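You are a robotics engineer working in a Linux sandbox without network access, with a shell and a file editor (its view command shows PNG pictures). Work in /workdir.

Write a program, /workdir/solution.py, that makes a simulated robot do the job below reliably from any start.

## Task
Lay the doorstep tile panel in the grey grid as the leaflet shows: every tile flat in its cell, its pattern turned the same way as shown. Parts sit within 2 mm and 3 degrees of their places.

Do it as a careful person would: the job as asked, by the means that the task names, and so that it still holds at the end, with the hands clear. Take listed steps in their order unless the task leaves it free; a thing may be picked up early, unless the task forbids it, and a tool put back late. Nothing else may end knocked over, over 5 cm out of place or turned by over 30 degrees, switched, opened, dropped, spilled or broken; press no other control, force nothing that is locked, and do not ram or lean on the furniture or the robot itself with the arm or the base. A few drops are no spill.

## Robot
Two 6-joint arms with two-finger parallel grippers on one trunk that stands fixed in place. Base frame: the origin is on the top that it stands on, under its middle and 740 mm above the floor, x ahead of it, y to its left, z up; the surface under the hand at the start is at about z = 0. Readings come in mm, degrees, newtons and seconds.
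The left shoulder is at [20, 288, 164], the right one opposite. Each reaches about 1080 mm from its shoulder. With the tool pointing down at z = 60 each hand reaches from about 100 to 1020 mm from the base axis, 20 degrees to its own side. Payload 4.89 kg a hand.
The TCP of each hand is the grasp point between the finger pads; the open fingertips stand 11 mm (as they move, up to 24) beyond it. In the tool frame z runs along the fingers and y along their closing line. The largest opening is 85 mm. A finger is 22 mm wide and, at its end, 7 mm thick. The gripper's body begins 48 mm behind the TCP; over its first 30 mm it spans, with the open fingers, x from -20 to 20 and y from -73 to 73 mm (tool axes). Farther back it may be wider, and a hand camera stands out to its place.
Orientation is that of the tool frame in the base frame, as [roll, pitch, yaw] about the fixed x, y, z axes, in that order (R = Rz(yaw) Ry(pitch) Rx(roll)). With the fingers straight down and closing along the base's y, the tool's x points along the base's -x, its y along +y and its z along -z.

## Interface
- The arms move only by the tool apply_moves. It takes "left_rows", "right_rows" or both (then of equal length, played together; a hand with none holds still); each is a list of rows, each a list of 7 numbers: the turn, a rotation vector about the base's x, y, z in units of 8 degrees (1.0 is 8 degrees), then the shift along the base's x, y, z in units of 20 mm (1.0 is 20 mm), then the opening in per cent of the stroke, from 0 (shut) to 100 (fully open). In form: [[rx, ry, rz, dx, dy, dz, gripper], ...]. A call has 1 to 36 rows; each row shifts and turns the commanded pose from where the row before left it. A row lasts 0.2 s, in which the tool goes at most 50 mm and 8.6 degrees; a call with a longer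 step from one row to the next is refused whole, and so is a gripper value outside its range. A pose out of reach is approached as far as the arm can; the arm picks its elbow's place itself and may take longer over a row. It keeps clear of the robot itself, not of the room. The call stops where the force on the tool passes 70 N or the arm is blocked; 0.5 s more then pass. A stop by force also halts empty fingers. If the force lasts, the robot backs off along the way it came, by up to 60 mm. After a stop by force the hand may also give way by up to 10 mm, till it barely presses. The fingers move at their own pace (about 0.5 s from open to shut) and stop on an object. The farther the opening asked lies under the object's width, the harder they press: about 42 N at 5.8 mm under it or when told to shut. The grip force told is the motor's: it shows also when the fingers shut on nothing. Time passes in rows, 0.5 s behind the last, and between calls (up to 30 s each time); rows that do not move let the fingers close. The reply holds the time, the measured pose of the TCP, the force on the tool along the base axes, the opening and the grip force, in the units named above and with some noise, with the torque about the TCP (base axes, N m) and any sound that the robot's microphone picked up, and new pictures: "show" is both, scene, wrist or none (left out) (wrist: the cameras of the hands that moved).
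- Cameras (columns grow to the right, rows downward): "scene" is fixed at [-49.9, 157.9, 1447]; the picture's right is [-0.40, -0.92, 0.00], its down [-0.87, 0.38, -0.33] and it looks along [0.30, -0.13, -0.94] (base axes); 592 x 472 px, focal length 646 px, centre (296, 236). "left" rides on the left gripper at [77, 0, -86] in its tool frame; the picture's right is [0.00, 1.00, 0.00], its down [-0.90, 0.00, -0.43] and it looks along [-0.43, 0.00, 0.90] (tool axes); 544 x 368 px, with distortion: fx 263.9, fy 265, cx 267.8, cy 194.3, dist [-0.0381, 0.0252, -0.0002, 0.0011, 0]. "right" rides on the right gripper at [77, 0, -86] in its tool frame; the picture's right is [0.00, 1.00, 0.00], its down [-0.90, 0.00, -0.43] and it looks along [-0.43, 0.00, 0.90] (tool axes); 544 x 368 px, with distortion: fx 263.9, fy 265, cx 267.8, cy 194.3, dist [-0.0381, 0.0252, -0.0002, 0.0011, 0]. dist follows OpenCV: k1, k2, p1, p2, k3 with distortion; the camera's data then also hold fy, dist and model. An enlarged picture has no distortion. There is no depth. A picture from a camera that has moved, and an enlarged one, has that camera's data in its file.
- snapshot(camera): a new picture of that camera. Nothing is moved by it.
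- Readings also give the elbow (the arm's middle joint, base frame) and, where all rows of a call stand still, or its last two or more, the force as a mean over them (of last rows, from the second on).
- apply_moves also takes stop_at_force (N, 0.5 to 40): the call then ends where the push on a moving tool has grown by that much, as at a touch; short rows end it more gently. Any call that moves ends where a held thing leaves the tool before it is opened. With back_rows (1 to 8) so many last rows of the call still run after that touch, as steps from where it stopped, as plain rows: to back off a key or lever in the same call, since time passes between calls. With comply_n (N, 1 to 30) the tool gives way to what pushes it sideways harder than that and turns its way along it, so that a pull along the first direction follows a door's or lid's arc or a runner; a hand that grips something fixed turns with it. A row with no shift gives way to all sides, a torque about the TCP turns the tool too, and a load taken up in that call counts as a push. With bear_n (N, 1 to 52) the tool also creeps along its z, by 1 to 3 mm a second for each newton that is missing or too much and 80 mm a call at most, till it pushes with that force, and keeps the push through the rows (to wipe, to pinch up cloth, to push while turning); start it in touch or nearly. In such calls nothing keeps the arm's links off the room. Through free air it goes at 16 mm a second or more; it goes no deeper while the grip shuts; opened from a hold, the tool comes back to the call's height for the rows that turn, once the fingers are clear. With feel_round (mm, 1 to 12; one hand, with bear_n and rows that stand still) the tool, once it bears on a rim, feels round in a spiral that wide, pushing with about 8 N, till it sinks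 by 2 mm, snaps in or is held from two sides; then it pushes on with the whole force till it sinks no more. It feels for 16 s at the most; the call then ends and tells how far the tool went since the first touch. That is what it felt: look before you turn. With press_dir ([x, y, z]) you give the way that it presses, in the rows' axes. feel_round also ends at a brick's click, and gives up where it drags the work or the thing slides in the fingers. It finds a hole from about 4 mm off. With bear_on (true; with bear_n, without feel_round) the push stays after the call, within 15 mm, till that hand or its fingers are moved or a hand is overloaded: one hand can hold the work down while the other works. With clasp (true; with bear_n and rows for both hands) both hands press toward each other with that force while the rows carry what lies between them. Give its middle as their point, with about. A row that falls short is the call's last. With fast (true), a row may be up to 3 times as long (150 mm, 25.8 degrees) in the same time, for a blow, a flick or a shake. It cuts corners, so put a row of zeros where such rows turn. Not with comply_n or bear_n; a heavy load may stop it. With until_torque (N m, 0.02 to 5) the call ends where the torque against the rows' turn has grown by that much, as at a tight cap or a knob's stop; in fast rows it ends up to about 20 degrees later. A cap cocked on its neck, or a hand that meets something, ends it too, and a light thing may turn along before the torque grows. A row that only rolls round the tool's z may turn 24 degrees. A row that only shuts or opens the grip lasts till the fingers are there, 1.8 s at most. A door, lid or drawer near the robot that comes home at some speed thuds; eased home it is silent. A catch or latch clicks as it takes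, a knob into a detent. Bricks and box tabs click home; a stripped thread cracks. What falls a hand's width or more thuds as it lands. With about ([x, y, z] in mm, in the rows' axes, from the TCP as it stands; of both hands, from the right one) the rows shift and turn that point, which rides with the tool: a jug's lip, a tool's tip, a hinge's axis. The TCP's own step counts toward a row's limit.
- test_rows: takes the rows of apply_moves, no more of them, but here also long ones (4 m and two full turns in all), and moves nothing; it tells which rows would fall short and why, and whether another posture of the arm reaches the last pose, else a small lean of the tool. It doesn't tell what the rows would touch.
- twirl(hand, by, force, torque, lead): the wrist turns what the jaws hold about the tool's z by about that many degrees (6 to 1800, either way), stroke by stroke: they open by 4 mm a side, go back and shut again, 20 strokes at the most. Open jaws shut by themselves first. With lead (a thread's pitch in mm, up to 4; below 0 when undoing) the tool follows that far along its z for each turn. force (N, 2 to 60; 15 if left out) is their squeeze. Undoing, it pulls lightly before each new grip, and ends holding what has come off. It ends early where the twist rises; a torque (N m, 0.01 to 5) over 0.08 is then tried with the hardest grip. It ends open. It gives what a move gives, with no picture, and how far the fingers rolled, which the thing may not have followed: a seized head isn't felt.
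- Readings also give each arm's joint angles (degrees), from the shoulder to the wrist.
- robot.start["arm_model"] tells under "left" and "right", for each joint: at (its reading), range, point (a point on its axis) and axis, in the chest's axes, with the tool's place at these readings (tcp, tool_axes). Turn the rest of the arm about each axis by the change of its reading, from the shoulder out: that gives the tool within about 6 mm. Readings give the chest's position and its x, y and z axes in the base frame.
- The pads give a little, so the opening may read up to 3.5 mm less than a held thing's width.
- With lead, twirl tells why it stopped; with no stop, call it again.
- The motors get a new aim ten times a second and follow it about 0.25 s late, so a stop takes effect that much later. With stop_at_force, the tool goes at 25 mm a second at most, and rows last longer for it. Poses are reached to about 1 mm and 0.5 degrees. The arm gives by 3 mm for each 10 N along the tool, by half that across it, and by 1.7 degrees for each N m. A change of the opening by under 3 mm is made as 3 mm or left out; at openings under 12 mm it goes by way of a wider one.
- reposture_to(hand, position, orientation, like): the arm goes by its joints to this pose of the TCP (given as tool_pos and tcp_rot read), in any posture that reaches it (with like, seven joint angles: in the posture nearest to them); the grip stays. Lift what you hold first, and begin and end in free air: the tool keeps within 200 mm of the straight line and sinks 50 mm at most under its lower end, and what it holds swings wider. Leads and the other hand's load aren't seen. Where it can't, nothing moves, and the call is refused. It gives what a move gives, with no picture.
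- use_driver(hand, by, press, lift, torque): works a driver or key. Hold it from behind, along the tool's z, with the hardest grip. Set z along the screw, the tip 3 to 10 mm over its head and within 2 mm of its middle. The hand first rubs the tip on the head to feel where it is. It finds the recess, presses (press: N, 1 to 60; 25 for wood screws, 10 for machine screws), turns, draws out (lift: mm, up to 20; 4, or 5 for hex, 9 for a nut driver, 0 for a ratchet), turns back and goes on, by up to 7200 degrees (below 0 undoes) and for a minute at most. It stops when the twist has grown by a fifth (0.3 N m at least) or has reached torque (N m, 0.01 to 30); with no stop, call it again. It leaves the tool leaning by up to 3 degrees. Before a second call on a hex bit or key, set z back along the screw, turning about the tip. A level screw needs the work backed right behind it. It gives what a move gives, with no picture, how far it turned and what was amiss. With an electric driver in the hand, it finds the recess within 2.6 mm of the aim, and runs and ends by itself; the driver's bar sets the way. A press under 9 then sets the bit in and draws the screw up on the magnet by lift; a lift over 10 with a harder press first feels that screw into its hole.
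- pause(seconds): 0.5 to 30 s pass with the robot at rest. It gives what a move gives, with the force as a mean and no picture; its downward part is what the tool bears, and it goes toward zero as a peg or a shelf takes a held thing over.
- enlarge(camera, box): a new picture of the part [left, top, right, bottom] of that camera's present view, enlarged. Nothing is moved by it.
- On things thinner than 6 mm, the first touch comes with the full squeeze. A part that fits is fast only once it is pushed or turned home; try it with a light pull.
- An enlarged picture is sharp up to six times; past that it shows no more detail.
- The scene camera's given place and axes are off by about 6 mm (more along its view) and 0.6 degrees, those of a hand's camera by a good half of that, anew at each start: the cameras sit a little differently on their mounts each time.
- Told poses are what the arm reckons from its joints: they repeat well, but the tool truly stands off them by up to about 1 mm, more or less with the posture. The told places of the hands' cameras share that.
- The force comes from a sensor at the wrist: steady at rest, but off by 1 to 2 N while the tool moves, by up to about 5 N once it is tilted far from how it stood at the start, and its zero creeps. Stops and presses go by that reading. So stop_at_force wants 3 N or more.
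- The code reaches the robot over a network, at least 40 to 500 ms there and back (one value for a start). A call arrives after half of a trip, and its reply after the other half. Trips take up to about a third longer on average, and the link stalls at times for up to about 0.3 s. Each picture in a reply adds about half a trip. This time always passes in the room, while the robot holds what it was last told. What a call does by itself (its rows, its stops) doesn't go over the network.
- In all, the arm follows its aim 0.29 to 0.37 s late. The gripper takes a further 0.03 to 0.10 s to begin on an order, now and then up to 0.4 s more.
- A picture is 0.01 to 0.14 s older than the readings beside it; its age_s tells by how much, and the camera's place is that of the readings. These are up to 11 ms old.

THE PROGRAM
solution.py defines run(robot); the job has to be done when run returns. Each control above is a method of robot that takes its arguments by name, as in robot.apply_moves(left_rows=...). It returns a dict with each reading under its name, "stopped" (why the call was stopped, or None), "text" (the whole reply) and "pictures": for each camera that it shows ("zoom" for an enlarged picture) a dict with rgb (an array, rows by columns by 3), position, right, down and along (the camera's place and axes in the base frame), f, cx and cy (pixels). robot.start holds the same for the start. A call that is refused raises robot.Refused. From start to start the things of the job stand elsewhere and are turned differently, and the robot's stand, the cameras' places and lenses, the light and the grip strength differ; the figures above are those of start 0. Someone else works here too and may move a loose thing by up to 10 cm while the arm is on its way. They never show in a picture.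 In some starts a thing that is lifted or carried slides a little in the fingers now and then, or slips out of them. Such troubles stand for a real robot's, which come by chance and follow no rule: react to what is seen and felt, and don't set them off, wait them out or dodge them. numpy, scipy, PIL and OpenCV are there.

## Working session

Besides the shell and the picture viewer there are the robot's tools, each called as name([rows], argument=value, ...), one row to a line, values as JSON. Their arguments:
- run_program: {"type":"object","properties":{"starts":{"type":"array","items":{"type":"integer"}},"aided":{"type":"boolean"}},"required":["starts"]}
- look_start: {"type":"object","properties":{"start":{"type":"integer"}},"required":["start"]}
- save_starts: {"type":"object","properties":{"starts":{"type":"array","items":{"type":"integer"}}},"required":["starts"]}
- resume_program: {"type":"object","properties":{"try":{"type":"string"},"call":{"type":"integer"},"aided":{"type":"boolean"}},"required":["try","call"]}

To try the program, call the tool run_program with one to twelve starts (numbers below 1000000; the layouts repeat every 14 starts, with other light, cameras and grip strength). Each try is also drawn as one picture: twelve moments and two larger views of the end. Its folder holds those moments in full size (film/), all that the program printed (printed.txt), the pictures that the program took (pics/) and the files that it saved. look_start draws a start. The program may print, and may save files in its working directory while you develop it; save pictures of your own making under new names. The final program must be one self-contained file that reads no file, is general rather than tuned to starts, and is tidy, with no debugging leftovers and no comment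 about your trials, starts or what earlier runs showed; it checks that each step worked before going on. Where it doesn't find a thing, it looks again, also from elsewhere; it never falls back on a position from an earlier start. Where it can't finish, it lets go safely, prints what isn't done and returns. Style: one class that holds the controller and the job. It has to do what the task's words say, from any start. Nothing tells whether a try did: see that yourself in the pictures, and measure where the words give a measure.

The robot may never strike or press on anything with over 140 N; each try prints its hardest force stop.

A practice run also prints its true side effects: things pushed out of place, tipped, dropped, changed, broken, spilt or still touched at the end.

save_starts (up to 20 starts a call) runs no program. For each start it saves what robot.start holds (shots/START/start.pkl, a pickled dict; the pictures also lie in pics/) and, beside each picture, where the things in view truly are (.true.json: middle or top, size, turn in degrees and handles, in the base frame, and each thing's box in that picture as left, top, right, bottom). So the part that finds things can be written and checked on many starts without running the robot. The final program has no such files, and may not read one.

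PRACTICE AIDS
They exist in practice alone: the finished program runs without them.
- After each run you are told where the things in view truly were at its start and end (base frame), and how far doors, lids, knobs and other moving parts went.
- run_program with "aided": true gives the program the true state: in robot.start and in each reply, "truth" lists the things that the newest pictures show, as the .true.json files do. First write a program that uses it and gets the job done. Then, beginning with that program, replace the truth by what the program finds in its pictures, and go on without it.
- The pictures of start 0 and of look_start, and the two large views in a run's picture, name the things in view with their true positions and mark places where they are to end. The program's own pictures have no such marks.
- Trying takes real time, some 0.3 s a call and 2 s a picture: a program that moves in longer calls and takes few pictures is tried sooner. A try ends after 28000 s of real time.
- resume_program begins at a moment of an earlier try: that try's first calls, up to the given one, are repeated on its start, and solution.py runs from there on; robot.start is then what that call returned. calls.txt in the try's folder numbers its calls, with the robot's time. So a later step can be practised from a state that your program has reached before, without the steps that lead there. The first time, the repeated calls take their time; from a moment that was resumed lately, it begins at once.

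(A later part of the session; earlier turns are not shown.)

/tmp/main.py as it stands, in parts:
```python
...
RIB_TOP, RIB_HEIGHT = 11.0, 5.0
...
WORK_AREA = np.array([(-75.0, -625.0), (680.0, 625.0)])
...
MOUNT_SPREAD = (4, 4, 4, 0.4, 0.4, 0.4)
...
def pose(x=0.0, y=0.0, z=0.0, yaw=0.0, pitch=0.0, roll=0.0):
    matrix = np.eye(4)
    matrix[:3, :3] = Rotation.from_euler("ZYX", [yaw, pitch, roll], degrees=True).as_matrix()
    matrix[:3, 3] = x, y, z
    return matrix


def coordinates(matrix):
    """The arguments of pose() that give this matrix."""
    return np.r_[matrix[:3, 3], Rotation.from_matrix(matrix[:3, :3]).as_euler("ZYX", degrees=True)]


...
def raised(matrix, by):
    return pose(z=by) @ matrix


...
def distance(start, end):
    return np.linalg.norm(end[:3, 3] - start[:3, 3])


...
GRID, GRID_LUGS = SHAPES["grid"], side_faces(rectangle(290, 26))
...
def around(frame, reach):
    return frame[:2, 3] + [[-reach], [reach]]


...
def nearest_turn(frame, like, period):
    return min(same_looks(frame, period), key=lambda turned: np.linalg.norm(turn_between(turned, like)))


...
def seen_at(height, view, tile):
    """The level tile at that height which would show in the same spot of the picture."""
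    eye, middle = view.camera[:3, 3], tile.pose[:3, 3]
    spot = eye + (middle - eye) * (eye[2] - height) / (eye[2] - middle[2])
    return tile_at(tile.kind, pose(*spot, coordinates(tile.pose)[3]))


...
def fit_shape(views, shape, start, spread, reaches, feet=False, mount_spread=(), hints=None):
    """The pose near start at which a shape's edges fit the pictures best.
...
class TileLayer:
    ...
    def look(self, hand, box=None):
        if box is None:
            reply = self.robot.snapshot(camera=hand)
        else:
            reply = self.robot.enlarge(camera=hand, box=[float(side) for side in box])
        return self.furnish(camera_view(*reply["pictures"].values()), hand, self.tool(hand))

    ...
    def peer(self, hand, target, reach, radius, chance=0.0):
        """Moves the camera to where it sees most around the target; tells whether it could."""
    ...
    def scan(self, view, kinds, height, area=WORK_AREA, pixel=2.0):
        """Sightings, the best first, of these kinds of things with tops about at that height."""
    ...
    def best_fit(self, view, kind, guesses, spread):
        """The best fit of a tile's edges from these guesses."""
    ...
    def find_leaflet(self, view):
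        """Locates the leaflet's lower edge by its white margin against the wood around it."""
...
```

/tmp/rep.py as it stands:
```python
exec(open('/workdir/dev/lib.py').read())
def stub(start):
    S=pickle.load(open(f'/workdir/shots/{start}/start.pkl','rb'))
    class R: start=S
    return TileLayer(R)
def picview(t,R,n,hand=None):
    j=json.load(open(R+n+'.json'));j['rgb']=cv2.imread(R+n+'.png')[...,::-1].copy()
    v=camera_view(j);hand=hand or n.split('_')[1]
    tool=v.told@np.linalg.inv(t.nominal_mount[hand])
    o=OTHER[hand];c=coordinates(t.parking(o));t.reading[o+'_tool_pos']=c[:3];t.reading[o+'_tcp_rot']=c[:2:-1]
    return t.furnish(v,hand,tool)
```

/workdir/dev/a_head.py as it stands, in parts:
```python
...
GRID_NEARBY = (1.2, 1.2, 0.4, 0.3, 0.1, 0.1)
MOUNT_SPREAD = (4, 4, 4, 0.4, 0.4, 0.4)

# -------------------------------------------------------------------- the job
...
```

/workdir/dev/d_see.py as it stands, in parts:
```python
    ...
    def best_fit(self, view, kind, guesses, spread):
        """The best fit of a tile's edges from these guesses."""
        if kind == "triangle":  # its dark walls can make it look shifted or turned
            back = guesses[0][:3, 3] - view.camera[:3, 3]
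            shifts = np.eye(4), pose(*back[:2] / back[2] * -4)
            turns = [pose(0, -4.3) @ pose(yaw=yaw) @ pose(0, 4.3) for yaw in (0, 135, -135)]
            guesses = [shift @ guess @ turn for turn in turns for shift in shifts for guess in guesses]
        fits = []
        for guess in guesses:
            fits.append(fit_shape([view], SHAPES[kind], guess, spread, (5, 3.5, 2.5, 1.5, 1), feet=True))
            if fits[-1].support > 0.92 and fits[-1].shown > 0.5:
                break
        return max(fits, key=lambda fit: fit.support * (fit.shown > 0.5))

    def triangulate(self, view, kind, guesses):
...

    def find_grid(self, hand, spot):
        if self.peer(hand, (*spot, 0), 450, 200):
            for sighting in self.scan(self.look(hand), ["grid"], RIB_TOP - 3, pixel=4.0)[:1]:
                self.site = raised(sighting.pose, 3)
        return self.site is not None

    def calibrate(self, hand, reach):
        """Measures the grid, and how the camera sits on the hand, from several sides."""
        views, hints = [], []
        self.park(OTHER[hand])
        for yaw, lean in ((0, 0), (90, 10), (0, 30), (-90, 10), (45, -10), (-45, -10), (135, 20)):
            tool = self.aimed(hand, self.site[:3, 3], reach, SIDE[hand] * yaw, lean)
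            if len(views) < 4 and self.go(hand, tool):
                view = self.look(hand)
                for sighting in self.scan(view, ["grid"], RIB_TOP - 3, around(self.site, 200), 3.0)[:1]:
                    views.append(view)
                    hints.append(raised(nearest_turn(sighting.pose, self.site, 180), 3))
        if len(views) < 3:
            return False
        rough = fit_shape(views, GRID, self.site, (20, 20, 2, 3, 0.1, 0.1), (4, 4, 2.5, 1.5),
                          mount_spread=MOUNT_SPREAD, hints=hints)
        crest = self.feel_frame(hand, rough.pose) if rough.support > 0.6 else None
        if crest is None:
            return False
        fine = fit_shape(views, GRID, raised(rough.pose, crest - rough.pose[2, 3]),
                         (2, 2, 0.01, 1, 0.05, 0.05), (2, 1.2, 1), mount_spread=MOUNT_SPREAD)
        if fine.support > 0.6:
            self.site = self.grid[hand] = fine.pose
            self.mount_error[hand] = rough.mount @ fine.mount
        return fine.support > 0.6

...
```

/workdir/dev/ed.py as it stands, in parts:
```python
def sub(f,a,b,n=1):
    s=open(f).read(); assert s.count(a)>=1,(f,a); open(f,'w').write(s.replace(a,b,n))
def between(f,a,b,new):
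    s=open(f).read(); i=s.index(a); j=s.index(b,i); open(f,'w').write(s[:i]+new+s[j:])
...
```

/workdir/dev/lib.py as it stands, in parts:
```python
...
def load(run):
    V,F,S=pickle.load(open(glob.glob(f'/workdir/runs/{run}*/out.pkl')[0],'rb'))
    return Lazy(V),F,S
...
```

```bash
cd /workdir/dev; cat ed.py; cat > /tmp/e.py <<'E'
exec(open('ed.py').read())
sub(d,'''    def calibrate(self, hand, reach):''','''    def apparent_grid(self, view):
        """Where a camera that isn't calibrated yet shows the grid, or None."""
        for sighting in self.scan(view, ["grid"], RIB_TOP - 3, around(self.site, 200), 3.0)[:1]:
            guesses = [seen_at(RIB_TOP + rise, view, sighting).pose @ pose(x, y)
                       for x, y, rise in itertools.product((0, 6, -6), (0, 6, -6), (0, 8, -8))]
            fit = self.best_fit(view, "grid", guesses, UNCALIBRATED)
            if fit.support > CALIBRATION_SUPPORT:
                return nearest_turn(fit.pose, self.site, GRID.period)
        return None

    def calibrate(self, hand, reach):''')
sub(d,'''                for sighting in self.scan(view, ["grid"], RIB_TOP - 3, around(self.site, 200), 3.0)[:1]:
                    views.append(view)
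                    hints.append(raised(nearest_turn(sighting.pose, self.site, 180), 3))
''','''                if (hint := self.apparent_grid(view)) is not None:
                    views.append(view)
                    hints.append(hint)
''')
sub(d,"(4, 4, 2.5, 1.5),\n                          mount_spread","(1.5, 3, 2, 1.5),\n                          mount_spread")
sub(d,"if rough.support > 0.6 else","if rough.support > CALIBRATION_SUPPORT else")
sub(d,"if fine.support > 0.6:","if fine.support > CALIBRATION_SUPPORT:")
sub(d,"return fine.support > 0.6","return fine.support > CALIBRATION_SUPPORT")
sub(h,"MOUNT_SPREAD = (4, 4, 4, 0.4, 0.4, 0.4)\n","UNCALIBRATED = (8, 8, 8, 3, 0.6, 0.6)\nMOUNT_SPREAD = (4, 4, 4, 0.4, 0.4, 0.4)\nCALIBRATION_SUPPORT = 0.85  # the share of the grid's edges that must fit\n")
E
python3 /tmp/e.py
cat > /tmp/m.py <<'E'
exec(open('/tmp/rep.py').read())
rng=np.random.default_rng(1)
runs=sorted(glob.glob('/workdir/runs/020*'))+sorted(glob.glob('/workdir/runs/022*'))+['/workdir/runs/025_start71']
for r in runs[int(sys.argv[1])::2]:
    V,F,S=load(r.split('/')[-1]);t=stub(71);t.wood=S['wood'];t.site=S['site']@pose(3,-3,0,1)
    t.site=pose(*t.site[:2,3],11,coordinates(t.site)[3])
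    sets=list(dict.fromkeys(tuple(f[0]) for f in F if f[1]=='grid' and len(f[0])>=3))
    for ids in sets:
        for trial in range(2):
            hand=V[ids[0]].hand;true=S['mount_error'][hand]
            err=pose(*rng.normal(size=2)*4,rng.choice([-1,1])*rng.uniform(8,14),*rng.normal(size=3)*.4)
            views=[];hints=[];t0=time.time()
            for i in ids:
                v=V[i];v.camera=v.told@true@np.linalg.inv(err)
                hh=t.apparent_grid(v)
                if hh is not None: views.append(v);hints.append(hh)
            if len(views)<3: print(r[-7:],hand,'too few',len(views),coordinates(err));continue
            rough=fit_shape(views,GRID,t.site,(20,20,2,3,.1,.1),(1.5,3,2,1.5),mount_spread=MOUNT_SPREAD,hints=hints)
            fine=fit_shape(views,GRID,raised(rough.pose,S['grid'][hand][2,3]-rough.pose[2,3]),(2,2,.01,1,.05,.05),(2,1.2,1),mount_spread=MOUNT_SPREAD)
            print(r[-7:],hand[0],len(views),'%.2f %.2f'%(rough.support,fine.support),'err z %.0f'%err[2,3],coordinates(np.linalg.inv(err)@rough.mount@fine.mount),'%.0fs'%(time.time()-t0),flush=True)
E
(OMP_NUM_THREADS=1 python3 /tmp/m.py 0 >/tmp/o0 2>&1 & OMP_NUM_THREADS=1 python3 /tmp/m.py 1 >/tmp/o1 2>&1; wait); cat /tmp/o0 /tmp/o1
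```

```text
def sub(f,a,b,n=1):
    s=open(f).read(); assert s.count(a)>=1,(f,a); open(f,'w').write(s.replace(a,b,n))
def between(f,a,b,new):
    s=open(f).read(); i=s.index(a); j=s.index(b,i); open(f,'w').write(s[:i]+new+s[j:])
h,b,c,d,e='a_head.py','b_vision.py','c_robot.py','d_see.py','e_job.py'
start56 l 4 0.95 0.94 err z -14 [ 0.   -0.01  0.03 -0.   -0.   -0.  ] 9s
start56 l 4 0.95 0.94 err z -8 [ 0.   -0.01  0.03 -0.   -0.   -0.  ] 6s
start56 r 4 0.96 0.89 err z -9 [ 0.   -0.01  0.03 -0.   -0.   -0.  ] 2s
start56 r 4 0.96 0.89 err z -11 [-0.   -0.01  0.03 -0.    0.   -0.  ] 6s
start58 left too few 2 [-0.7  -1.69 13.82 -0.05  0.85 -0.44]
start58 l 3 0.98 0.97 err z -14 [-0.06 -0.46 -0.03  0.06  0.   -0.07] 10s
start58 r 3 0.95 0.95 err z 12 [-0.8   0.56  0.1  -0.06  0.14  0.11] 7s
start58 r 4 0.95 0.94 err z 9 [-0.02 -0.02  0.03 -0.    0.   -0.  ] 3s
start60 l 4 0.97 0.97 err z -8 [ 0.   -0.    0.01 -0.   -0.   -0.  ] 3s
start60 l 4 0.97 0.97 err z -8 [ 0.   -0.    0.01 -0.   -0.   -0.  ] 3s
start60 r 4 0.96 0.96 err z 13 [ 0.   -0.01  0.03  0.   -0.    0.  ] 8s
start60 r 4 0.96 0.96 err z 12 [ 0.   -0.    0.03  0.   -0.    0.  ] 7s
start62 l 3 0.97 0.96 err z -9 [-1.07 -0.82 -0.03 -0.1   0.21 -0.12] 6s
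start62 l 4 0.97 0.97 err z 9 [-0.   -0.    0.02 -0.    0.    0.  ] 6s
start62 r 4 0.97 0.98 err z 10 [-0.   -0.01  0.02  0.   -0.   -0.  ] 5s
start62 r 4 0.97 0.98 err z -12 [-0.   -0.01  0.02  0.   -0.   -0.  ] 6s
start64 l 4 0.96 0.96 err z 9 [ 0. -0.  0. -0. -0. -0.] 3s
start64 l 4 0.96 0.96 err z 13 [ 0. -0.  0.  0. -0. -0.] 6s
start64 r 4 0.97 0.97 err z 12 [-0.   -0.01  0.03 -0.    0.   -0.  ] 8s
start64 r 4 0.97 0.97 err z -9 [-0.   -0.01  0.03 -0.    0.   -0.  ] 3s
start66 l 4 0.97 0.96 err z -13 [ 0.   -0.01  0.02  0.   -0.   -0.  ] 7s
start66 l 4 0.97 0.96 err z 11 [ 0.   -0.01  0.02  0.   -0.   -0.  ] 8s
start66 r 4 0.96 0.96 err z -10 [ 0.   -0.02  0.03 -0.   -0.   -0.  ] 4s
start66 r 4 0.96 0.96 err z 10 [ 0.   -0.02  0.03 -0.   -0.   -0.  ] 5s
start28 left too few 1 [ 6.51 -4.7  13.85 -0.    0.36 -0.09]
start28 l 3 0.96 0.96 err z -14 [-0.51  0.18  0.04 -0.06  0.09  0.02] 10s
start28 r 3 0.98 0.98 err z 10 [ 1.45  0.31  0.02 -0.01 -0.25  0.03] 8s
start28 r 4 0.95 0.96 err z -12 [ 0.   -0.    0.01 -0.    0.   -0.  ] 4s
start33 l 4 0.99 0.99 err z -10 [ 0.   -0.01  0.03 -0.    0.   -0.  ] 4s
start33 l 4 0.99 0.99 err z 13 [ 0.   -0.01  0.03 -0.   -0.   -0.  ] 10s
start33 r 4 0.97 0.98 err z -11 [ 0.01 -0.01  0.04  0.   -0.    0.  ] 4s
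start33 r 4 0.97 0.98 err z -12 [ 0.   -0.01  0.04  0.   -0.   -0.  ] 6s
start39 left too few 2 [ -5.06   7.47 -12.64   0.2   -0.26  -0.1 ]
start39 l 4 0.94 0.93 err z 11 [ 0.   -0.01  0.04 -0.    0.   -0.  ] 11s
start39 r 4 0.96 0.96 err z 10 [-0.01 -0.01  0.03 -0.    0.   -0.  ] 5s
start39 r 4 0.96 0.96 err z 11 [-0.01 -0.01  0.03 -0.    0.   -0.  ] 6s
start71 l 4 0.97 0.97 err z -8 [ 0.14 -0.66 -0.1  -0.34 -0.   -0.14] 3s
start71 l 4 0.97 0.97 err z 10 [ 0.14 -0.66 -0.1  -0.34 -0.   -0.14] 11s
start71 l 4 0.97 0.97 err z -11 [ 0.   -0.    0.02  0.   -0.    0.  ] 3s
start71 l 4 0.97 0.97 err z -9 [ 0.   -0.    0.02  0.   -0.    0.  ] 3s
start71 r 3 0.82 0.42 err z 8 [-2.28 -6.97 15.21  7.06 -0.58 -1.57] 8s
start71 r 3 0.94 0.94 err z 10 [ 0.02 -0.4  -0.    0.1  -0.01 -0.06] 11s
start57 l 3 0.98 0.92 err z -14 [-0.23 -1.03 -0.05  0.09  0.07 -0.23] 12s
start57 l 4 0.98 0.96 err z -8 [-0.01 -0.01  0.03 -0.    0.    0.  ] 2s
start57 r 4 0.97 0.97 err z -9 [ 0.    0.    0.03 -0.   -0.    0.  ] 3s
start57 r 4 0.97 0.97 err z -11 [ 0.    0.    0.03 -0.   -0.    0.  ] 5s
start59 l 4 0.93 0.91 err z 14 [-0.   -0.01  0.02 -0.    0.   -0.  ] 12s
start59 left too few 1 [ -1.51   8.17 -13.5    0.27  -0.21  -0.66]
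start59 r 4 0.97 0.93 err z 12 [ 0.01 -0.01  0.04 -0.   -0.   -0.  ] 7s
start59 r 4 0.97 0.93 err z 9 [ 0.01 -0.01  0.04 -0.   -0.   -0.  ] 5s
start61 l 4 0.97 0.96 err z -8 [ 0.   -0.01  0.03 -0.   -0.   -0.  ] 5s
start61 l 4 0.97 0.96 err z -8 [ 0.   -0.01  0.02 -0.   -0.   -0.  ] 5s
start61 right too few 2 [ 0.8  -1.87 12.83 -0.66  0.1   0.49]
start61 r 3 0.99 0.99 err z 12 [-0.13  0.95  0.16  0.   -0.02  0.21] 10s
start63 l 4 0.96 0.96 err z -9 [-0.   -0.01  0.03 -0.    0.   -0.  ] 4s
start63 l 4 0.96 0.96 err z 9 [-0.   -0.01  0.03 -0.    0.   -0.  ] 4s
start63 r 4 0.97 0.98 err z 10 [ 0.   -0.01  0.02  0.   -0.   -0.  ] 6s
start63 r 4 0.97 0.98 err z -12 [ 0.01 -0.01  0.02  0.   -0.   -0.  ] 3s
start65 l 4 0.98 0.98 err z 9 [-0.01 -0.01  0.03  0.    0.   -0.  ] 5s
start65 left too few 2 [-2.75  0.58 12.58  0.34  0.01  0.01]
start65 r 3 0.96 0.94 err z 12 [-0.33  0.06  0.01  0.09  0.09  0.03] 12s
start65 r 4 0.96 0.94 err z -9 [-0.   -0.02  0.04 -0.    0.   -0.  ] 7s
start67 l 4 0.98 0.98 err z -13 [ 0.   -0.    0.01 -0.   -0.   -0.  ] 6s
start67 l 3 0.99 0.99 err z 11 [-0.56  0.61  0.03  0.01  0.08  0.12] 11s
start67 r 4 0.95 0.95 err z -10 [-0.   -0.01  0.03  0.    0.   -0.  ] 4s
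start67 r 4 0.95 0.95 err z 10 [-0.   -0.01  0.03  0.    0.   -0.  ] 7s
start31 left too few 2 [ 6.51 -4.7  13.85 -0.    0.36 -0.09]
start31 l 3 0.94 0.94 err z -14 [-0.52 -0.32  0.01  0.01  0.12 -0.04] 7s
start31 r 4 0.92 0.91 err z 10 [-0.   -0.01  0.02 -0.    0.   -0.  ] 11s
start31 r 3 0.93 0.93 err z -12 [-0.02 -0.29  0.05  0.13 -0.01 -0.04] 14s
start36 l 4 0.95 0.95 err z -10 [-0.01  0.01  0.02  0.    0.    0.  ] 8s
start36 l 3 0.93 0.93 err z 13 [ 0.03 -0.19 -0.09  0.32 -0.05 -0.03] 13s
start36 r 4 0.96 0.93 err z -11 [ 0.   -0.01  0.03  0.   -0.    0.  ] 7s
start36 r 4 0.96 0.93 err z -12 [ 0.   -0.01  0.03  0.   -0.   -0.  ] 11s
start41 l 3 0.97 0.98 err z -13 [ 0.39 -0.21 -0.02  0.01 -0.08 -0.03] 11s
start41 l 4 0.98 0.98 err z 11 [ 0.01 -0.01  0.04  0.   -0.    0.  ] 10s
start41 right too few 2 [ 0.23 -1.17  9.66 -0.05 -0.27 -0.21]
start41 right too few 2 [-5.06  2.08 10.71 -0.3   0.14  0.16]
```

```bash
cd /workdir/dev; cat > /tmp/e.py <<'E'
exec(open('ed.py').read())
sub(d,"itertools.product((0, 6, -6), (0, 6, -6), (0, 8, -8))","itertools.product((0, 6, -6), (0, 6, -6), (0, 7, -7, 13, -13))")
E
python3 /tmp/e.py
(OMP_NUM_THREADS=1 timeout 560 python3 /tmp/m.py 0 >/tmp/o0 2>&1 & OMP_NUM_THREADS=1 timeout 560 python3 /tmp/m.py 1 >/tmp/o1 2>&1; wait); cat /tmp/o0 /tmp/o1 | wc -l; cat /tmp/o0 /tmp/o1 | grep -v " 4 0.9"
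```

```text
78
start58 l 3 0.99 0.99 err z 14 [-0.11  0.26  0.07  0.01  0.01  0.06] 16s
start58 l 3 0.98 0.99 err z -14 [0.02 0.42 0.09 0.01 0.01 0.09] 14s
start58 r 3 0.95 0.95 err z 12 [-0.8   0.56  0.1  -0.06  0.14  0.11] 10s
start62 l 3 0.97 0.96 err z -9 [-1.07 -0.82 -0.03 -0.1   0.21 -0.12] 9s
start28 l 3 0.96 0.96 err z 14 [-0.62  0.41 -0.   -0.05  0.14  0.12] 17s
start28 l 3 0.96 0.96 err z -14 [-0.51  0.18  0.04 -0.06  0.09  0.02] 15s
start28 r 3 0.98 0.98 err z 10 [ 1.45  0.31  0.02 -0.01 -0.25  0.03] 12s
start71 r 3 0.82 0.42 err z 8 [-2.27 -6.98 15.21  7.07 -0.58 -1.58] 11s
start71 r 3 0.94 0.94 err z 10 [ 0.02 -0.4  -0.    0.1  -0.02 -0.06] 13s
start57 l 3 0.98 0.92 err z -14 [-0.23 -1.03 -0.05  0.09  0.07 -0.23] 17s
start59 left too few 2 [ -1.51   8.17 -13.5    0.27  -0.21  -0.66]
start61 right too few 2 [ 0.8  -1.87 12.83 -0.66  0.1   0.49]
start61 r 3 0.99 0.99 err z 12 [-0.13  0.95  0.16  0.   -0.02  0.21] 15s
start65 left too few 2 [-2.75  0.58 12.58  0.34  0.01  0.01]
start65 r 3 0.96 0.94 err z 12 [-0.33  0.06  0.01  0.09  0.09  0.03] 17s
start67 l 3 0.99 0.99 err z 11 [-0.56  0.61  0.03  0.01  0.08  0.12] 16s
start31 l 3 0.94 0.94 err z -14 [-0.52 -0.31  0.01  0.01  0.12 -0.04] 11s
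start31 r 3 0.93 0.93 err z -12 [-0.02 -0.29  0.05  0.13 -0.01 -0.04] 21s
start41 l 3 0.97 0.98 err z -13 [ 0.39 -0.21 -0.02  0.01 -0.08 -0.03] 12s
start41 right too few 2 [ 0.23 -1.17  9.66 -0.05 -0.27 -0.21]
start41 right too few 2 [-5.06  2.08 10.71 -0.3   0.14  0.16]
```

```bash
cd /workdir/dev; cat > /tmp/m2.py <<'E'
exec(open('/tmp/rep.py').read())
for r,hand,e in (('022_start41','right',[ 0.23,-1.17,9.66,-0.05,-0.27,-0.21]),('020_start61','right',[0.8,-1.87,12.83,-0.66,.1,.49]),('025_start71','right',[0,0,8,0,0,0])):
    V,F,S=load(r);t=stub(71);t.wood=S['wood'];t.site=S['site']@pose(3,-3,0,1)
    t.site=pose(*t.site[:2,3],11,coordinates(t.site)[3])
    ids=[x for x in dict.fromkeys(tuple(f[0]) for f in F if f[1]=='grid' and len(f[0])>=3) if V[x[0]].hand==hand][0]
    err=pose(*e);true=S['mount_error'][hand];print(r,coordinates(true))
    for i in ids:
        v=V[i];v.camera=v.told@true@np.linalg.inv(err)
        app=v.camera@np.linalg.inv(v.told@true)@S['grid'][hand]
        ss=t.scan(v,["grid"],RIB_TOP-3,around(t.site,200),3.0)
        f=fit_shape([v],GRID,app,UNCALIBRATED,(5,3.5,2.5,1.5,1),feet=True)
        f2=fit_shape([v],GRID,app,UNCALIBRATED,(5,3.5,2.5,1.5,1))
        hh=t.apparent_grid(v)
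        print(i,coordinates(app),[coordinates(s.pose)[:4] for s in ss],'%.2f %.2f'%(f.support,f2.support),None if hh is None else coordinates(hh))
E
python3 /tmp/m2.py
```

```text
022_start41 [-0.5  -2.69 -4.54 -0.4   0.    0.18]
30 [315.57  91.28  20.62  90.33  -0.35   0.26] [array([311.45,  97.39,   8.  ,  90.  ])] 0.99 0.99 [315.42  91.38  20.46  90.31  -0.3    0.33]
31 [320.37  92.64  21.16  90.28  -0.3   -0.23] [array([341.45, 124.39,   8.  ,   0.  ])] 0.99 0.99 None
32 [320.55  91.29  21.37  90.19  -0.35   0.26] [array([314.45,  97.39,   8.  ,  90.  ])] 0.97 0.97 [320.93  91.29  21.4   90.12  -0.36   0.13]
33 [318.58  88.1   21.17  90.28   0.13   0.32] [array([296.45,  55.39,   8.  ,   0.  ])] 0.96 0.96 None
020_start61 [-0.35 -0.13 -3.95  0.04 -0.16  0.2 ]
33 [317.52  39.55  24.47  89.31  -0.24  -0.37] [array([314.39,  32.43,   8.  ,  90.  ])] 0.99 0.99 [317.43  39.57  24.37  89.31  -0.22  -0.36]
34 [318.56  39.98  24.6   89.28   0.45   0.04] [array([296.39,  71.43,   8.  ,   0.  ])] 0.99 0.99 None
35 [324.23  39.59  23.67  89.29   0.1   -0.37] [array([314.39,  32.43,   8.  ,  90.  ])] 0.99 0.99 [324.67  39.48  23.76  89.25   0.01  -0.48]
36 [320.27  40.85  24.58  89.28  -0.54   0.21] [array([299.39,   8.43,   8.  ,   0.  ])] 0.99 0.99 None
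025_start71 [ 0.79 -3.63  0.64  0.28 -0.14 -0.12]
31 [315.59 -10.04  18.63  89.7   -0.07  -0.09] [array([314.08, -15.08,   8.  ,  90.  ])] 0.83 0.83 None
32 [319.06  -7.91  19.13  89.7   -0.07  -0.09] [array([320.08,  -6.08,   8.  ,  90.  ])] 0.96 0.96 [318.94  -7.81  19.21  89.74  -0.05  -0.18]
33 [319.7  -10.06  19.4   89.7   -0.07  -0.09] [array([314.08,  -3.08,   8.  ,  90.  ])] 0.99 0.99 [320.03  -9.91  19.38  89.67   0.06  -0.2 ]
34 [319.03 -12.23  19.13  89.7   -0.07  -0.09] [array([320.08,  -6.08,   8.  ,  90.  ])] 0.89 0.89 [318.98 -12.42  18.95  89.7   -0.18  -0.08]
```

```bash
cd /workdir/dev; cat > /tmp/e.py <<'E'
exec(open('ed.py').read())
between(d,"    def find_grid(self","    def calibrate(self",'''    def apparent_grid(self, view, area):
        """Where a camera that isn't calibrated yet shows the grid, which may be too high or low; or None."""
        for rise in (0, 8, -8, 14, -14):
            for sighting in self.scan(view, ["grid"], RIB_TOP - 3 + rise, area, 3.5)[:1]:
                shifts = itertools.product((0, 6, -6), (0, 6, -6), [3])
                fit = self.best_fit(view, "grid", [sighting.pose @ pose(*shift) for shift in shifts], UNCALIBRATED)
                if fit.support > CALIBRATION_SUPPORT and fit.shown > 0.5:
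                    return fit.pose
        return None

    def find_grid(self, hand, spot):
        if self.peer(hand, (*spot, 0), 450, 200):
            if (found := self.apparent_grid(self.look(hand), WORK_AREA)) is not None:
                self.site = pose(*found[:2, 3], RIB_TOP, coordinates(found)[3])
        return self.site is not None

''')
sub(d,'''                if (hint := self.apparent_grid(view)) is not None:
                    views.append(view)
                    hints.append(hint)
''','''                if (found := self.apparent_grid(view, around(self.site, 200))) is not None:
                    views.append(view)
                    hints.append(nearest_turn(found, self.site, GRID.period))
''')
E
python3 /tmp/e.py
sed -i 's/hh=t.apparent_grid(v)/hh=t.apparent_grid(v,around(t.site,200));hh=None if hh is None else nearest_turn(hh,t.site,180)/' /tmp/m.py
(OMP_NUM_THREADS=1 timeout 560 python3 /tmp/m.py 0 >/tmp/o0 2>&1 & OMP_NUM_THREADS=1 timeout 560 python3 /tmp/m.py 1 >/tmp/o1 2>&1; wait); cat /tmp/o0 /tmp/o1 | wc -l; cat /tmp/o0 /tmp/o1 | grep -v " 4 0.9"
```

```text
78
start71 r 3 0.94 0.94 err z 8 [ 0.02 -0.4  -0.    0.11 -0.02 -0.06] 10s
start71 r 3 0.82 0.42 err z 10 [-2.27 -6.86 15.23  7.14 -0.58 -1.56] 11s
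start31 r 3 0.93 0.93 err z -12 [-0.02 -0.29  0.05  0.13 -0.01 -0.04] 14s
```

```bash
cd /workdir/dev; cat > /tmp/m3.py <<'E'
exec(open('/tmp/rep.py').read())
rng=np.random.default_rng(2)
runs=sorted(glob.glob('/workdir/runs/01[6-9]*'))+sorted(glob.glob('/workdir/runs/02[025]*'))
for r in runs[int(sys.argv[1])::2]:
    try: V,F,S=load(r.split('/')[-1])
    except Exception: continue
    if 'grid' not in S or 'left' not in S['grid']: continue
    L=open(r+'/log.txt').read().split('= find_grid True')[0];i=int(L.split('look v')[-1].split()[0])
    out=[]
    for z in (0,12,-12):
        t=stub(71);v=V[i];true=S['mount_error'][v.hand]
        err=pose(*rng.normal(size=2)*4,z,*rng.normal(size=3)*.4);v.camera=v.told@true@np.linalg.inv(err);t0=time.time()
        hh=t.apparent_grid(v,WORK_AREA)
        out.append('NONE' if hh is None else str(coordinates(np.linalg.inv(S['site'])@nearest_turn(hh,S['site'],180))[:4].round(0))+'%.0fs'%(time.time()-t0))
    print(r[-11:],i,*out,flush=True)
E
(OMP_NUM_THREADS=1 timeout 560 python3 /tmp/m3.py 0 >/tmp/o0 2>&1 & OMP_NUM_THREADS=1 timeout 560 python3 /tmp/m3.py 1 >/tmp/o1 2>&1; wait); cat /tmp/o0 /tmp/o1
```

```text
016_start44 1 [ 7. -8. -3.  0.]1s [-6. -1. 14.  1.]2s [ -1.  -4. -12.   0.]3s
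016_start48 1 [-0.  6. -1. -1.]0s [-6.  4. 11. -0.]2s [  3.  14. -16.  -1.]6s
016_start50 1 [-6. -0.  1.  0.]0s [ 2.  1. 13.  0.]1s [  3.   9. -12.  -0.]0s
018_start46 1 [ 1. -8. -2.  0.]0s [-7. -6. 15. -0.]4s [ -3.   9. -12.  -0.]0s
018_start49 1 [-1. -2.  1.  0.]0s [ 4. -4. 14. -1.]1s [ -6.  -0. -10.   0.]0s
018_start52 1 [ 4. -5. -0.  1.]0s [2. 0. 9. 1.]1s [ -2.  -1. -11.   0.]0s
019_start43 1 [-3. -2. -0.  1.]0s [ 3.  3. 12.  0.]1s [  4.  -4. -11.   1.]0s
019_start45 1 [-13.   5.   3.   0.]0s [ 4. -6. 12.  1.]0s [ -1.  -6. -10.   1.]0s
019_start51 1 [ 3. -3.  1. -0.]0s [ 9.  0. 13. -0.]2s [  3.  -1. -12.   0.]0s
019_start54 1 [ 3. 11.  2.  0.]0s [ 5.  6. 15. -0.]2s [ -1.  -9. -11.   1.]0s
020_start56 1 [7. 1. 2. 1.]1s [-2.  0. 15.  1.]0s [ 12.  -8. -11.   1.]0s
020_start58 1 [-1. -3.  2.  1.]0s [ 7. -2. 11.  0.]1s [  2. -13. -13.   0.]3s
020_start60 1 [-2. -2. -1. -1.]0s [-7. 11. 12. -1.]2s [  2.   1. -15.  -1.]0s
020_start62 1 [-11.   7.   5.  -1.]1s [-0. -8. 13. -0.]1s [  1. -11. -10.  -1.]0s
020_start64 1 [-2. -0. -0. -0.]1s [-5.  1. 13.  0.]2s [ -2.   0. -14.  -0.]0s
020_start66 1 [-3. -0.  3. -1.]1s [-1. 11. 14.  1.]2s [  1.  -8. -10.   0.]1s
022_start28 1 [ 5. -2.  1.  1.]1s [ 5. -6. 13.  0.]1s [  2.   3. -11.   0.]0s
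022_start33 1 [ 7.  9. -1. -1.]1s [ 4. -4. 12. -1.]0s [ 10.   0. -12.  -2.]0s
022_start39 1 [-1. -5.  3. -0.]0s [-2.  2. 14. -0.]2s [ 14.   3. -11.   0.]0s
025_start71 1 [  7. -10.   1.  -0.]0s [-3. 10. 13.  0.]1s [  4.  -9. -12.  -0.]0s
016_start46 1 [ 7. -8. -4.  0.]1s [-6. -1. 13.  1.]2s [ -1.  -4. -13.   0.]0s
016_start49 1 [1. 5. 2. 1.]0s [-4.  5. 14.  1.]1s [  4.  12. -11.   0.]0s
016_start52 1 [-6.  2. -0. -0.]1s [ -7.  11. -11.   0.]1s [  4.  11. -14.  -1.]0s
018_start44 1 [ 2. -7. -2.  1.]1s [-12.  -8.  -9.  -0.]1s [ -3.  10. -12.   0.]0s
018_start48 1 [-3. -3. -1. -1.]0s [ 2. -2. 13. -1.]2s [ -7.  -0. -12.  -1.]0s
018_start50 1 [ 3. -6.  2.  0.]0s [ 1. -0. 14.  0.]1s [-3. -2. -9. -0.]0s
019_start42 1 [-2. -3.  0.  0.]0s [ 3.  1. 10.  0.]1s [  4.  -5. -10.   1.]0s
019_start44 1 [-15.   4.   4.  -0.]0s [ 2. -8. 10.  0.]0s [ -3.  -9. -10.   1.]0s
019_start47 1 [ 1. -3.  1.  1.]0s [  9.   8. -11.   0.]1s [  2.  -1. -12.   1.]0s
019_start53 1 [-0. 11. -0.  0.]0s [ 2.  6. 13.  0.]2s [ -3. -10. -12.   1.]0s
019_start55 1 [8. 1. 1. 0.]0s [-1.  1. 13.  1.]1s [ 12.  -8. -11.   0.]0s
020_start57 1 [-3. -3.  3. -0.]0s [ 5. -2. 13. -1.]1s [  1. -14. -11.  -1.]0s
020_start59 1 [-3. -5.  2. -0.]0s [-8.  8. 15. -0.]2s [  1.  -2. -11.  -0.]0s
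020_start61 1 [-11.   6.   3.  -0.]0s [ 1. -7. 13.  1.]1s [  2. -12. -10.  -0.]0s
020_start63 1 [-2. -2.  1. -0.]0s [-5. -0. 14.  0.]2s [ -2.  -2. -11.  -0.]0s
020_start65 1 [-4.  1.  3. -0.]0s [-4. 14. 13.  1.]2s [-1. -5. -9.  0.]0s
020_start67 1 [ 7.  0. -0. -1.]0s [ 0.  2. -8. -1.]0s [  4.   5. -12.  -1.]0s
022_start31 1 [6. 9. 1. 0.]1s [ 3. -4. 13.  0.]2s [ 10.  -0. -11.  -1.]0s
022_start36 1 [-1. -5.  1.  1.]1s [-2.  1. 13.  0.]1s [ 14.   3. -12.   1.]0s
022_start41 1 [  5. -10.   2.  -0.]1s [-5. 10. 12. -0.]1s [  2.  -9. -11.  -1.]0s
```

```bash
cd /workdir/dev; cat > /tmp/m4.py <<'E'
exec(open('/tmp/rep.py').read())
rng=np.random.default_rng(2)
runs=sorted(glob.glob('/workdir/runs/019*'))+sorted(glob.glob('/workdir/runs/02[025]*'))
right=[];wrong=[]
for r in runs[int(sys.argv[1])::2]:
    V,F,S=load(r.split('/')[-1])
    sets=list(dict.fromkeys(tuple(f[0]) for f in F if f[1]=='grid' and len(f[0])>=3))
    for ids in sets:
        for i in ids:
            v=V[i];v.camera=v.told@S['mount_error'][v.hand];G=S['grid'][v.hand]
            for k in range(7):
                g=G@pose(*(rng.normal(size=3)*(4,4,10) if k else np.zeros(3)))
                f=fit_shape([v],GRID,g,UNCALIBRATED,(5,3.5,2.5,1.5,1),feet=True)
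                (right if distance(f.pose,G)<3 else wrong).append(f.support)
print('right',len(right),np.percentile(right,[0,1,5,25,50]));print('wrong',len(wrong),np.percentile(wrong,[50,75,95,99,100]))
E
(OMP_NUM_THREADS=1 timeout 560 python3 /tmp/m4.py 0 >/tmp/o0 2>&1 & OMP_NUM_THREADS=1 timeout 560 python3 /tmp/m4.py 1 >/tmp/o1 2>&1; wait); cat /tmp/o0 /tmp/o1
```

```text
right 345 [0.7  0.75 0.9  0.96 0.98]
wrong 439 [0.65 0.73 0.82 0.89 0.96]
right 362 [0.83 0.88 0.92 0.96 0.98]
wrong 450 [0.66 0.72 0.8  0.88 0.96]
```

```bash
cd /workdir/dev; cat > /tmp/e.py <<'E'
exec(open('ed.py').read())
between(d,"    def apparent_grid(self","    def find_grid(self",'''    def apparent_grid(self, view, area):
        """Where a camera that isn't calibrated yet shows the grid (maybe too high or low), or None."""
        guesses = (sighting.pose @ pose(x, y, 3) for rise in (0, 8, -8, 14, -14)
                   for sighting in self.scan(view, ["grid"], RIB_TOP - 3 + rise, area, 3.5)[:1]
                   for x, y in itertools.product((0, 6, -6), repeat=2))
        fit = self.best_fit(view, "grid", guesses, UNCALIBRATED)
        return fit.pose if fit and fit.support > CALIBRATION_SUPPORT and fit.shown > 0.5 else None

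''')
sub(d,"fit.support * (fit.shown > 0.5))\n","fit.support * (fit.shown > 0.5), default=None)\n")
E
python3 /tmp/e.py
(OMP_NUM_THREADS=1 timeout 560 python3 /tmp/m.py 0 >/tmp/o0 2>&1 & OMP_NUM_THREADS=1 timeout 560 python3 /tmp/m.py 1 >/tmp/o1 2>&1; wait); cat /tmp/o0 /tmp/o1 | wc -l; cat /tmp/o0 /tmp/o1 | grep -v " 4 0.9"; grep start71 /tmp/o?
```

```text
78
start71 r 3 0.94 0.94 err z 8 [ 0.02 -0.4  -0.    0.11 -0.02 -0.06] 14s
start71 r 3 0.82 0.42 err z 10 [-2.27 -6.86 15.23  7.14 -0.58 -1.56] 11s
start31 r 3 0.93 0.93 err z -12 [-0.02 -0.29  0.05  0.13 -0.01 -0.04] 17s
/tmp/o0:start71 l 4 0.97 0.97 err z -8 [ 0.14 -0.66 -0.1  -0.34 -0.   -0.14] 2s
/tmp/o0:start71 l 4 0.97 0.97 err z 10 [ 0.14 -0.66 -0.1  -0.34 -0.   -0.14] 6s
/tmp/o0:start71 l 4 0.97 0.97 err z -11 [ 0.   -0.    0.02  0.   -0.    0.  ] 4s
/tmp/o0:start71 l 4 0.97 0.97 err z -9 [ 0.   -0.    0.02  0.   -0.    0.  ] 2s
/tmp/o0:start71 r 3 0.94 0.94 err z 8 [ 0.02 -0.4  -0.    0.11 -0.02 -0.06] 14s
/tmp/o0:start71 r 3 0.82 0.42 err z 10 [-2.27 -6.86 15.23  7.14 -0.58 -1.56] 11s
```

```bash
cd /workdir/dev; cat > /tmp/m5.py <<'E'
exec(open('/tmp/rep.py').read())
R='/workdir/runs/024_start71/pics/'
t=stub(71)
t.find_leaflet(picview(t,R,'011_left'))
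found=t.apparent_grid(picview(t,R,'014_left'),WORK_AREA);t.site=pose(*found[:2, 3], RIB_TOP, coordinates(found)[3]);print(coordinates(t.site))
for names in ('018_left 021_left 025_left 028_left','032_left 035_left 039_left 042_left','046_left 050_left 053_left 057_left','103_right 106_right 110_right 113_right'):
    views=[];hints=[]
    for n in names.split():
        v=picview(t,R,n);f=t.apparent_grid(v,around(t.site,200))
        if f is not None: views.append(v);hints.append(nearest_turn(f,t.site,180))
    rough=fit_shape(views,GRID,t.site,(20,20,2,3,.1,.1),(1.5,3,2,1.5),mount_spread=MOUNT_SPREAD,hints=hints)
    print(len(views),'rough %.2f'%rough.support,coordinates(rough.pose),coordinates(rough.mount))
E
python3 /tmp/m5.py; (OMP_NUM_THREADS=1 timeout 400 python3 /tmp/m3.py 0 >/tmp/o0 2>&1 & OMP_NUM_THREADS=1 timeout 400 python3 /tmp/m3.py 1 >/tmp/o1 2>&1; wait); grep -c . /tmp/o0 /tmp/o1; grep NONE /tmp/o0 /tmp/o1; cat build.sh
```

```text
[322.46 -11.19  11.    89.89   0.     0.  ]
4 rough 0.98 [320.51  -9.56  10.86  90.22  -0.1   -0.17] [ 2.35 -1.68  9.06 -0.27 -0.01  0.1 ]
4 rough 0.97 [320.62  -9.6   10.38  90.38  -0.15  -0.05] [ 1.69 -0.81  9.69 -0.43  0.14  0.29]
4 rough 0.98 [320.48  -9.6   11.18  89.67  -0.05  -0.16] [ 2.78 -1.49  8.68  0.23 -0.16  0.14]
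4 rough 0.97 [319.03 -10.07  10.27  89.46  -0.09  -0.04] [ 0.45 -4.2   1.66  0.55 -0.13 -0.17]
/tmp/o0:20
/tmp/o1:20
cd /workdir/dev; cat a_head.py b_vision.py c_robot.py d_see.py e_job.py > /tmp/main.py
if [ "$1" = final ]; then cp /tmp/main.py ../solution.py; else cat /tmp/main.py tail.py $1 > ../solution.py; fi
python3 -m py_compile ../solution.py; rm -rf ../__pycache__
```

```bash
cd /workdir/dev; sh build.sh; python3 /tmp/unused.py; awk 'length>115' ?_*.py; df -h /workdir | tail -1; cat s.py
```

```text
unused ['__init__']
best_fit {'self'}
grasp_pose {'self'}
press_pose {'self'}
fields never read set()
/dev/vda        252G   13G   69G  16% /
import sys,re,glob
for run in sys.argv[1:]:
    L=open(glob.glob(f'/workdir/runs/{run}*/log.txt')[0]).read().splitlines();out=[];cur=None
    for l in L:
        w=l.split()
        if len(w)<3 or not w[0].isdigit():continue
        if w[2]=='lay': cur=[w[3][:3],int(w[0]),'']
        if w[2] in("rub","pick","stage"): lastrub=w[2]=="rub"
        if cur:
            if w[2]=='STRESS': cur[2]+='D'
            if w[2]=='STOP': cur[2]+='!' if 'left the tool' in l else 'S'
            if w[2]=='pick': cur[2]+='p'
            if w[2]=='press_home': cur[2]+='r'
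            if w[2:4]==['=','touch_down'] and cur[2][-1:]=='r' and w[4]!='None' and float(w[4])>19 and lastrub: cur[2]+='^'
            if w[2]=='stage': cur[2]+='s'
            if w[2]=='survey': cur[2]+='v'
            if w[2]=='remeasure': cur[2]+='R'
            if w[2]=='drag': cur[2]+='g'
            if w[2]=='TEST': cur[2]+='T'
            if w[2:5]==['=','bed_in','False']: cur[2]+='B'
            if w[2:5]==['=','pick','None']: cur[2]+='0'
            if w[2:5]==['=','insert','False']: cur[2]+='I'
            if w[2:4]==['=','lay']: out.append(f"{cur[0]}@{cur[1]}:"+re.sub(r'(.)\1{3,}',lambda m:m.group(1)+str(len(m.group(0))),cur[2])[:60]+('' if w[4]=='True' else ' FAIL'));cur=None
        elif w[2]=='check_panel': out.append(f'check@{w[0]}')
        elif w[2]=='mend': out.append('m')
        elif w[2:5]==['=','bed_in','False']: out.append('B')
    print(run,' '.join(o for o in out if not re.fullmatch(r'...@\d+:(pr|pspr)',o)))
```

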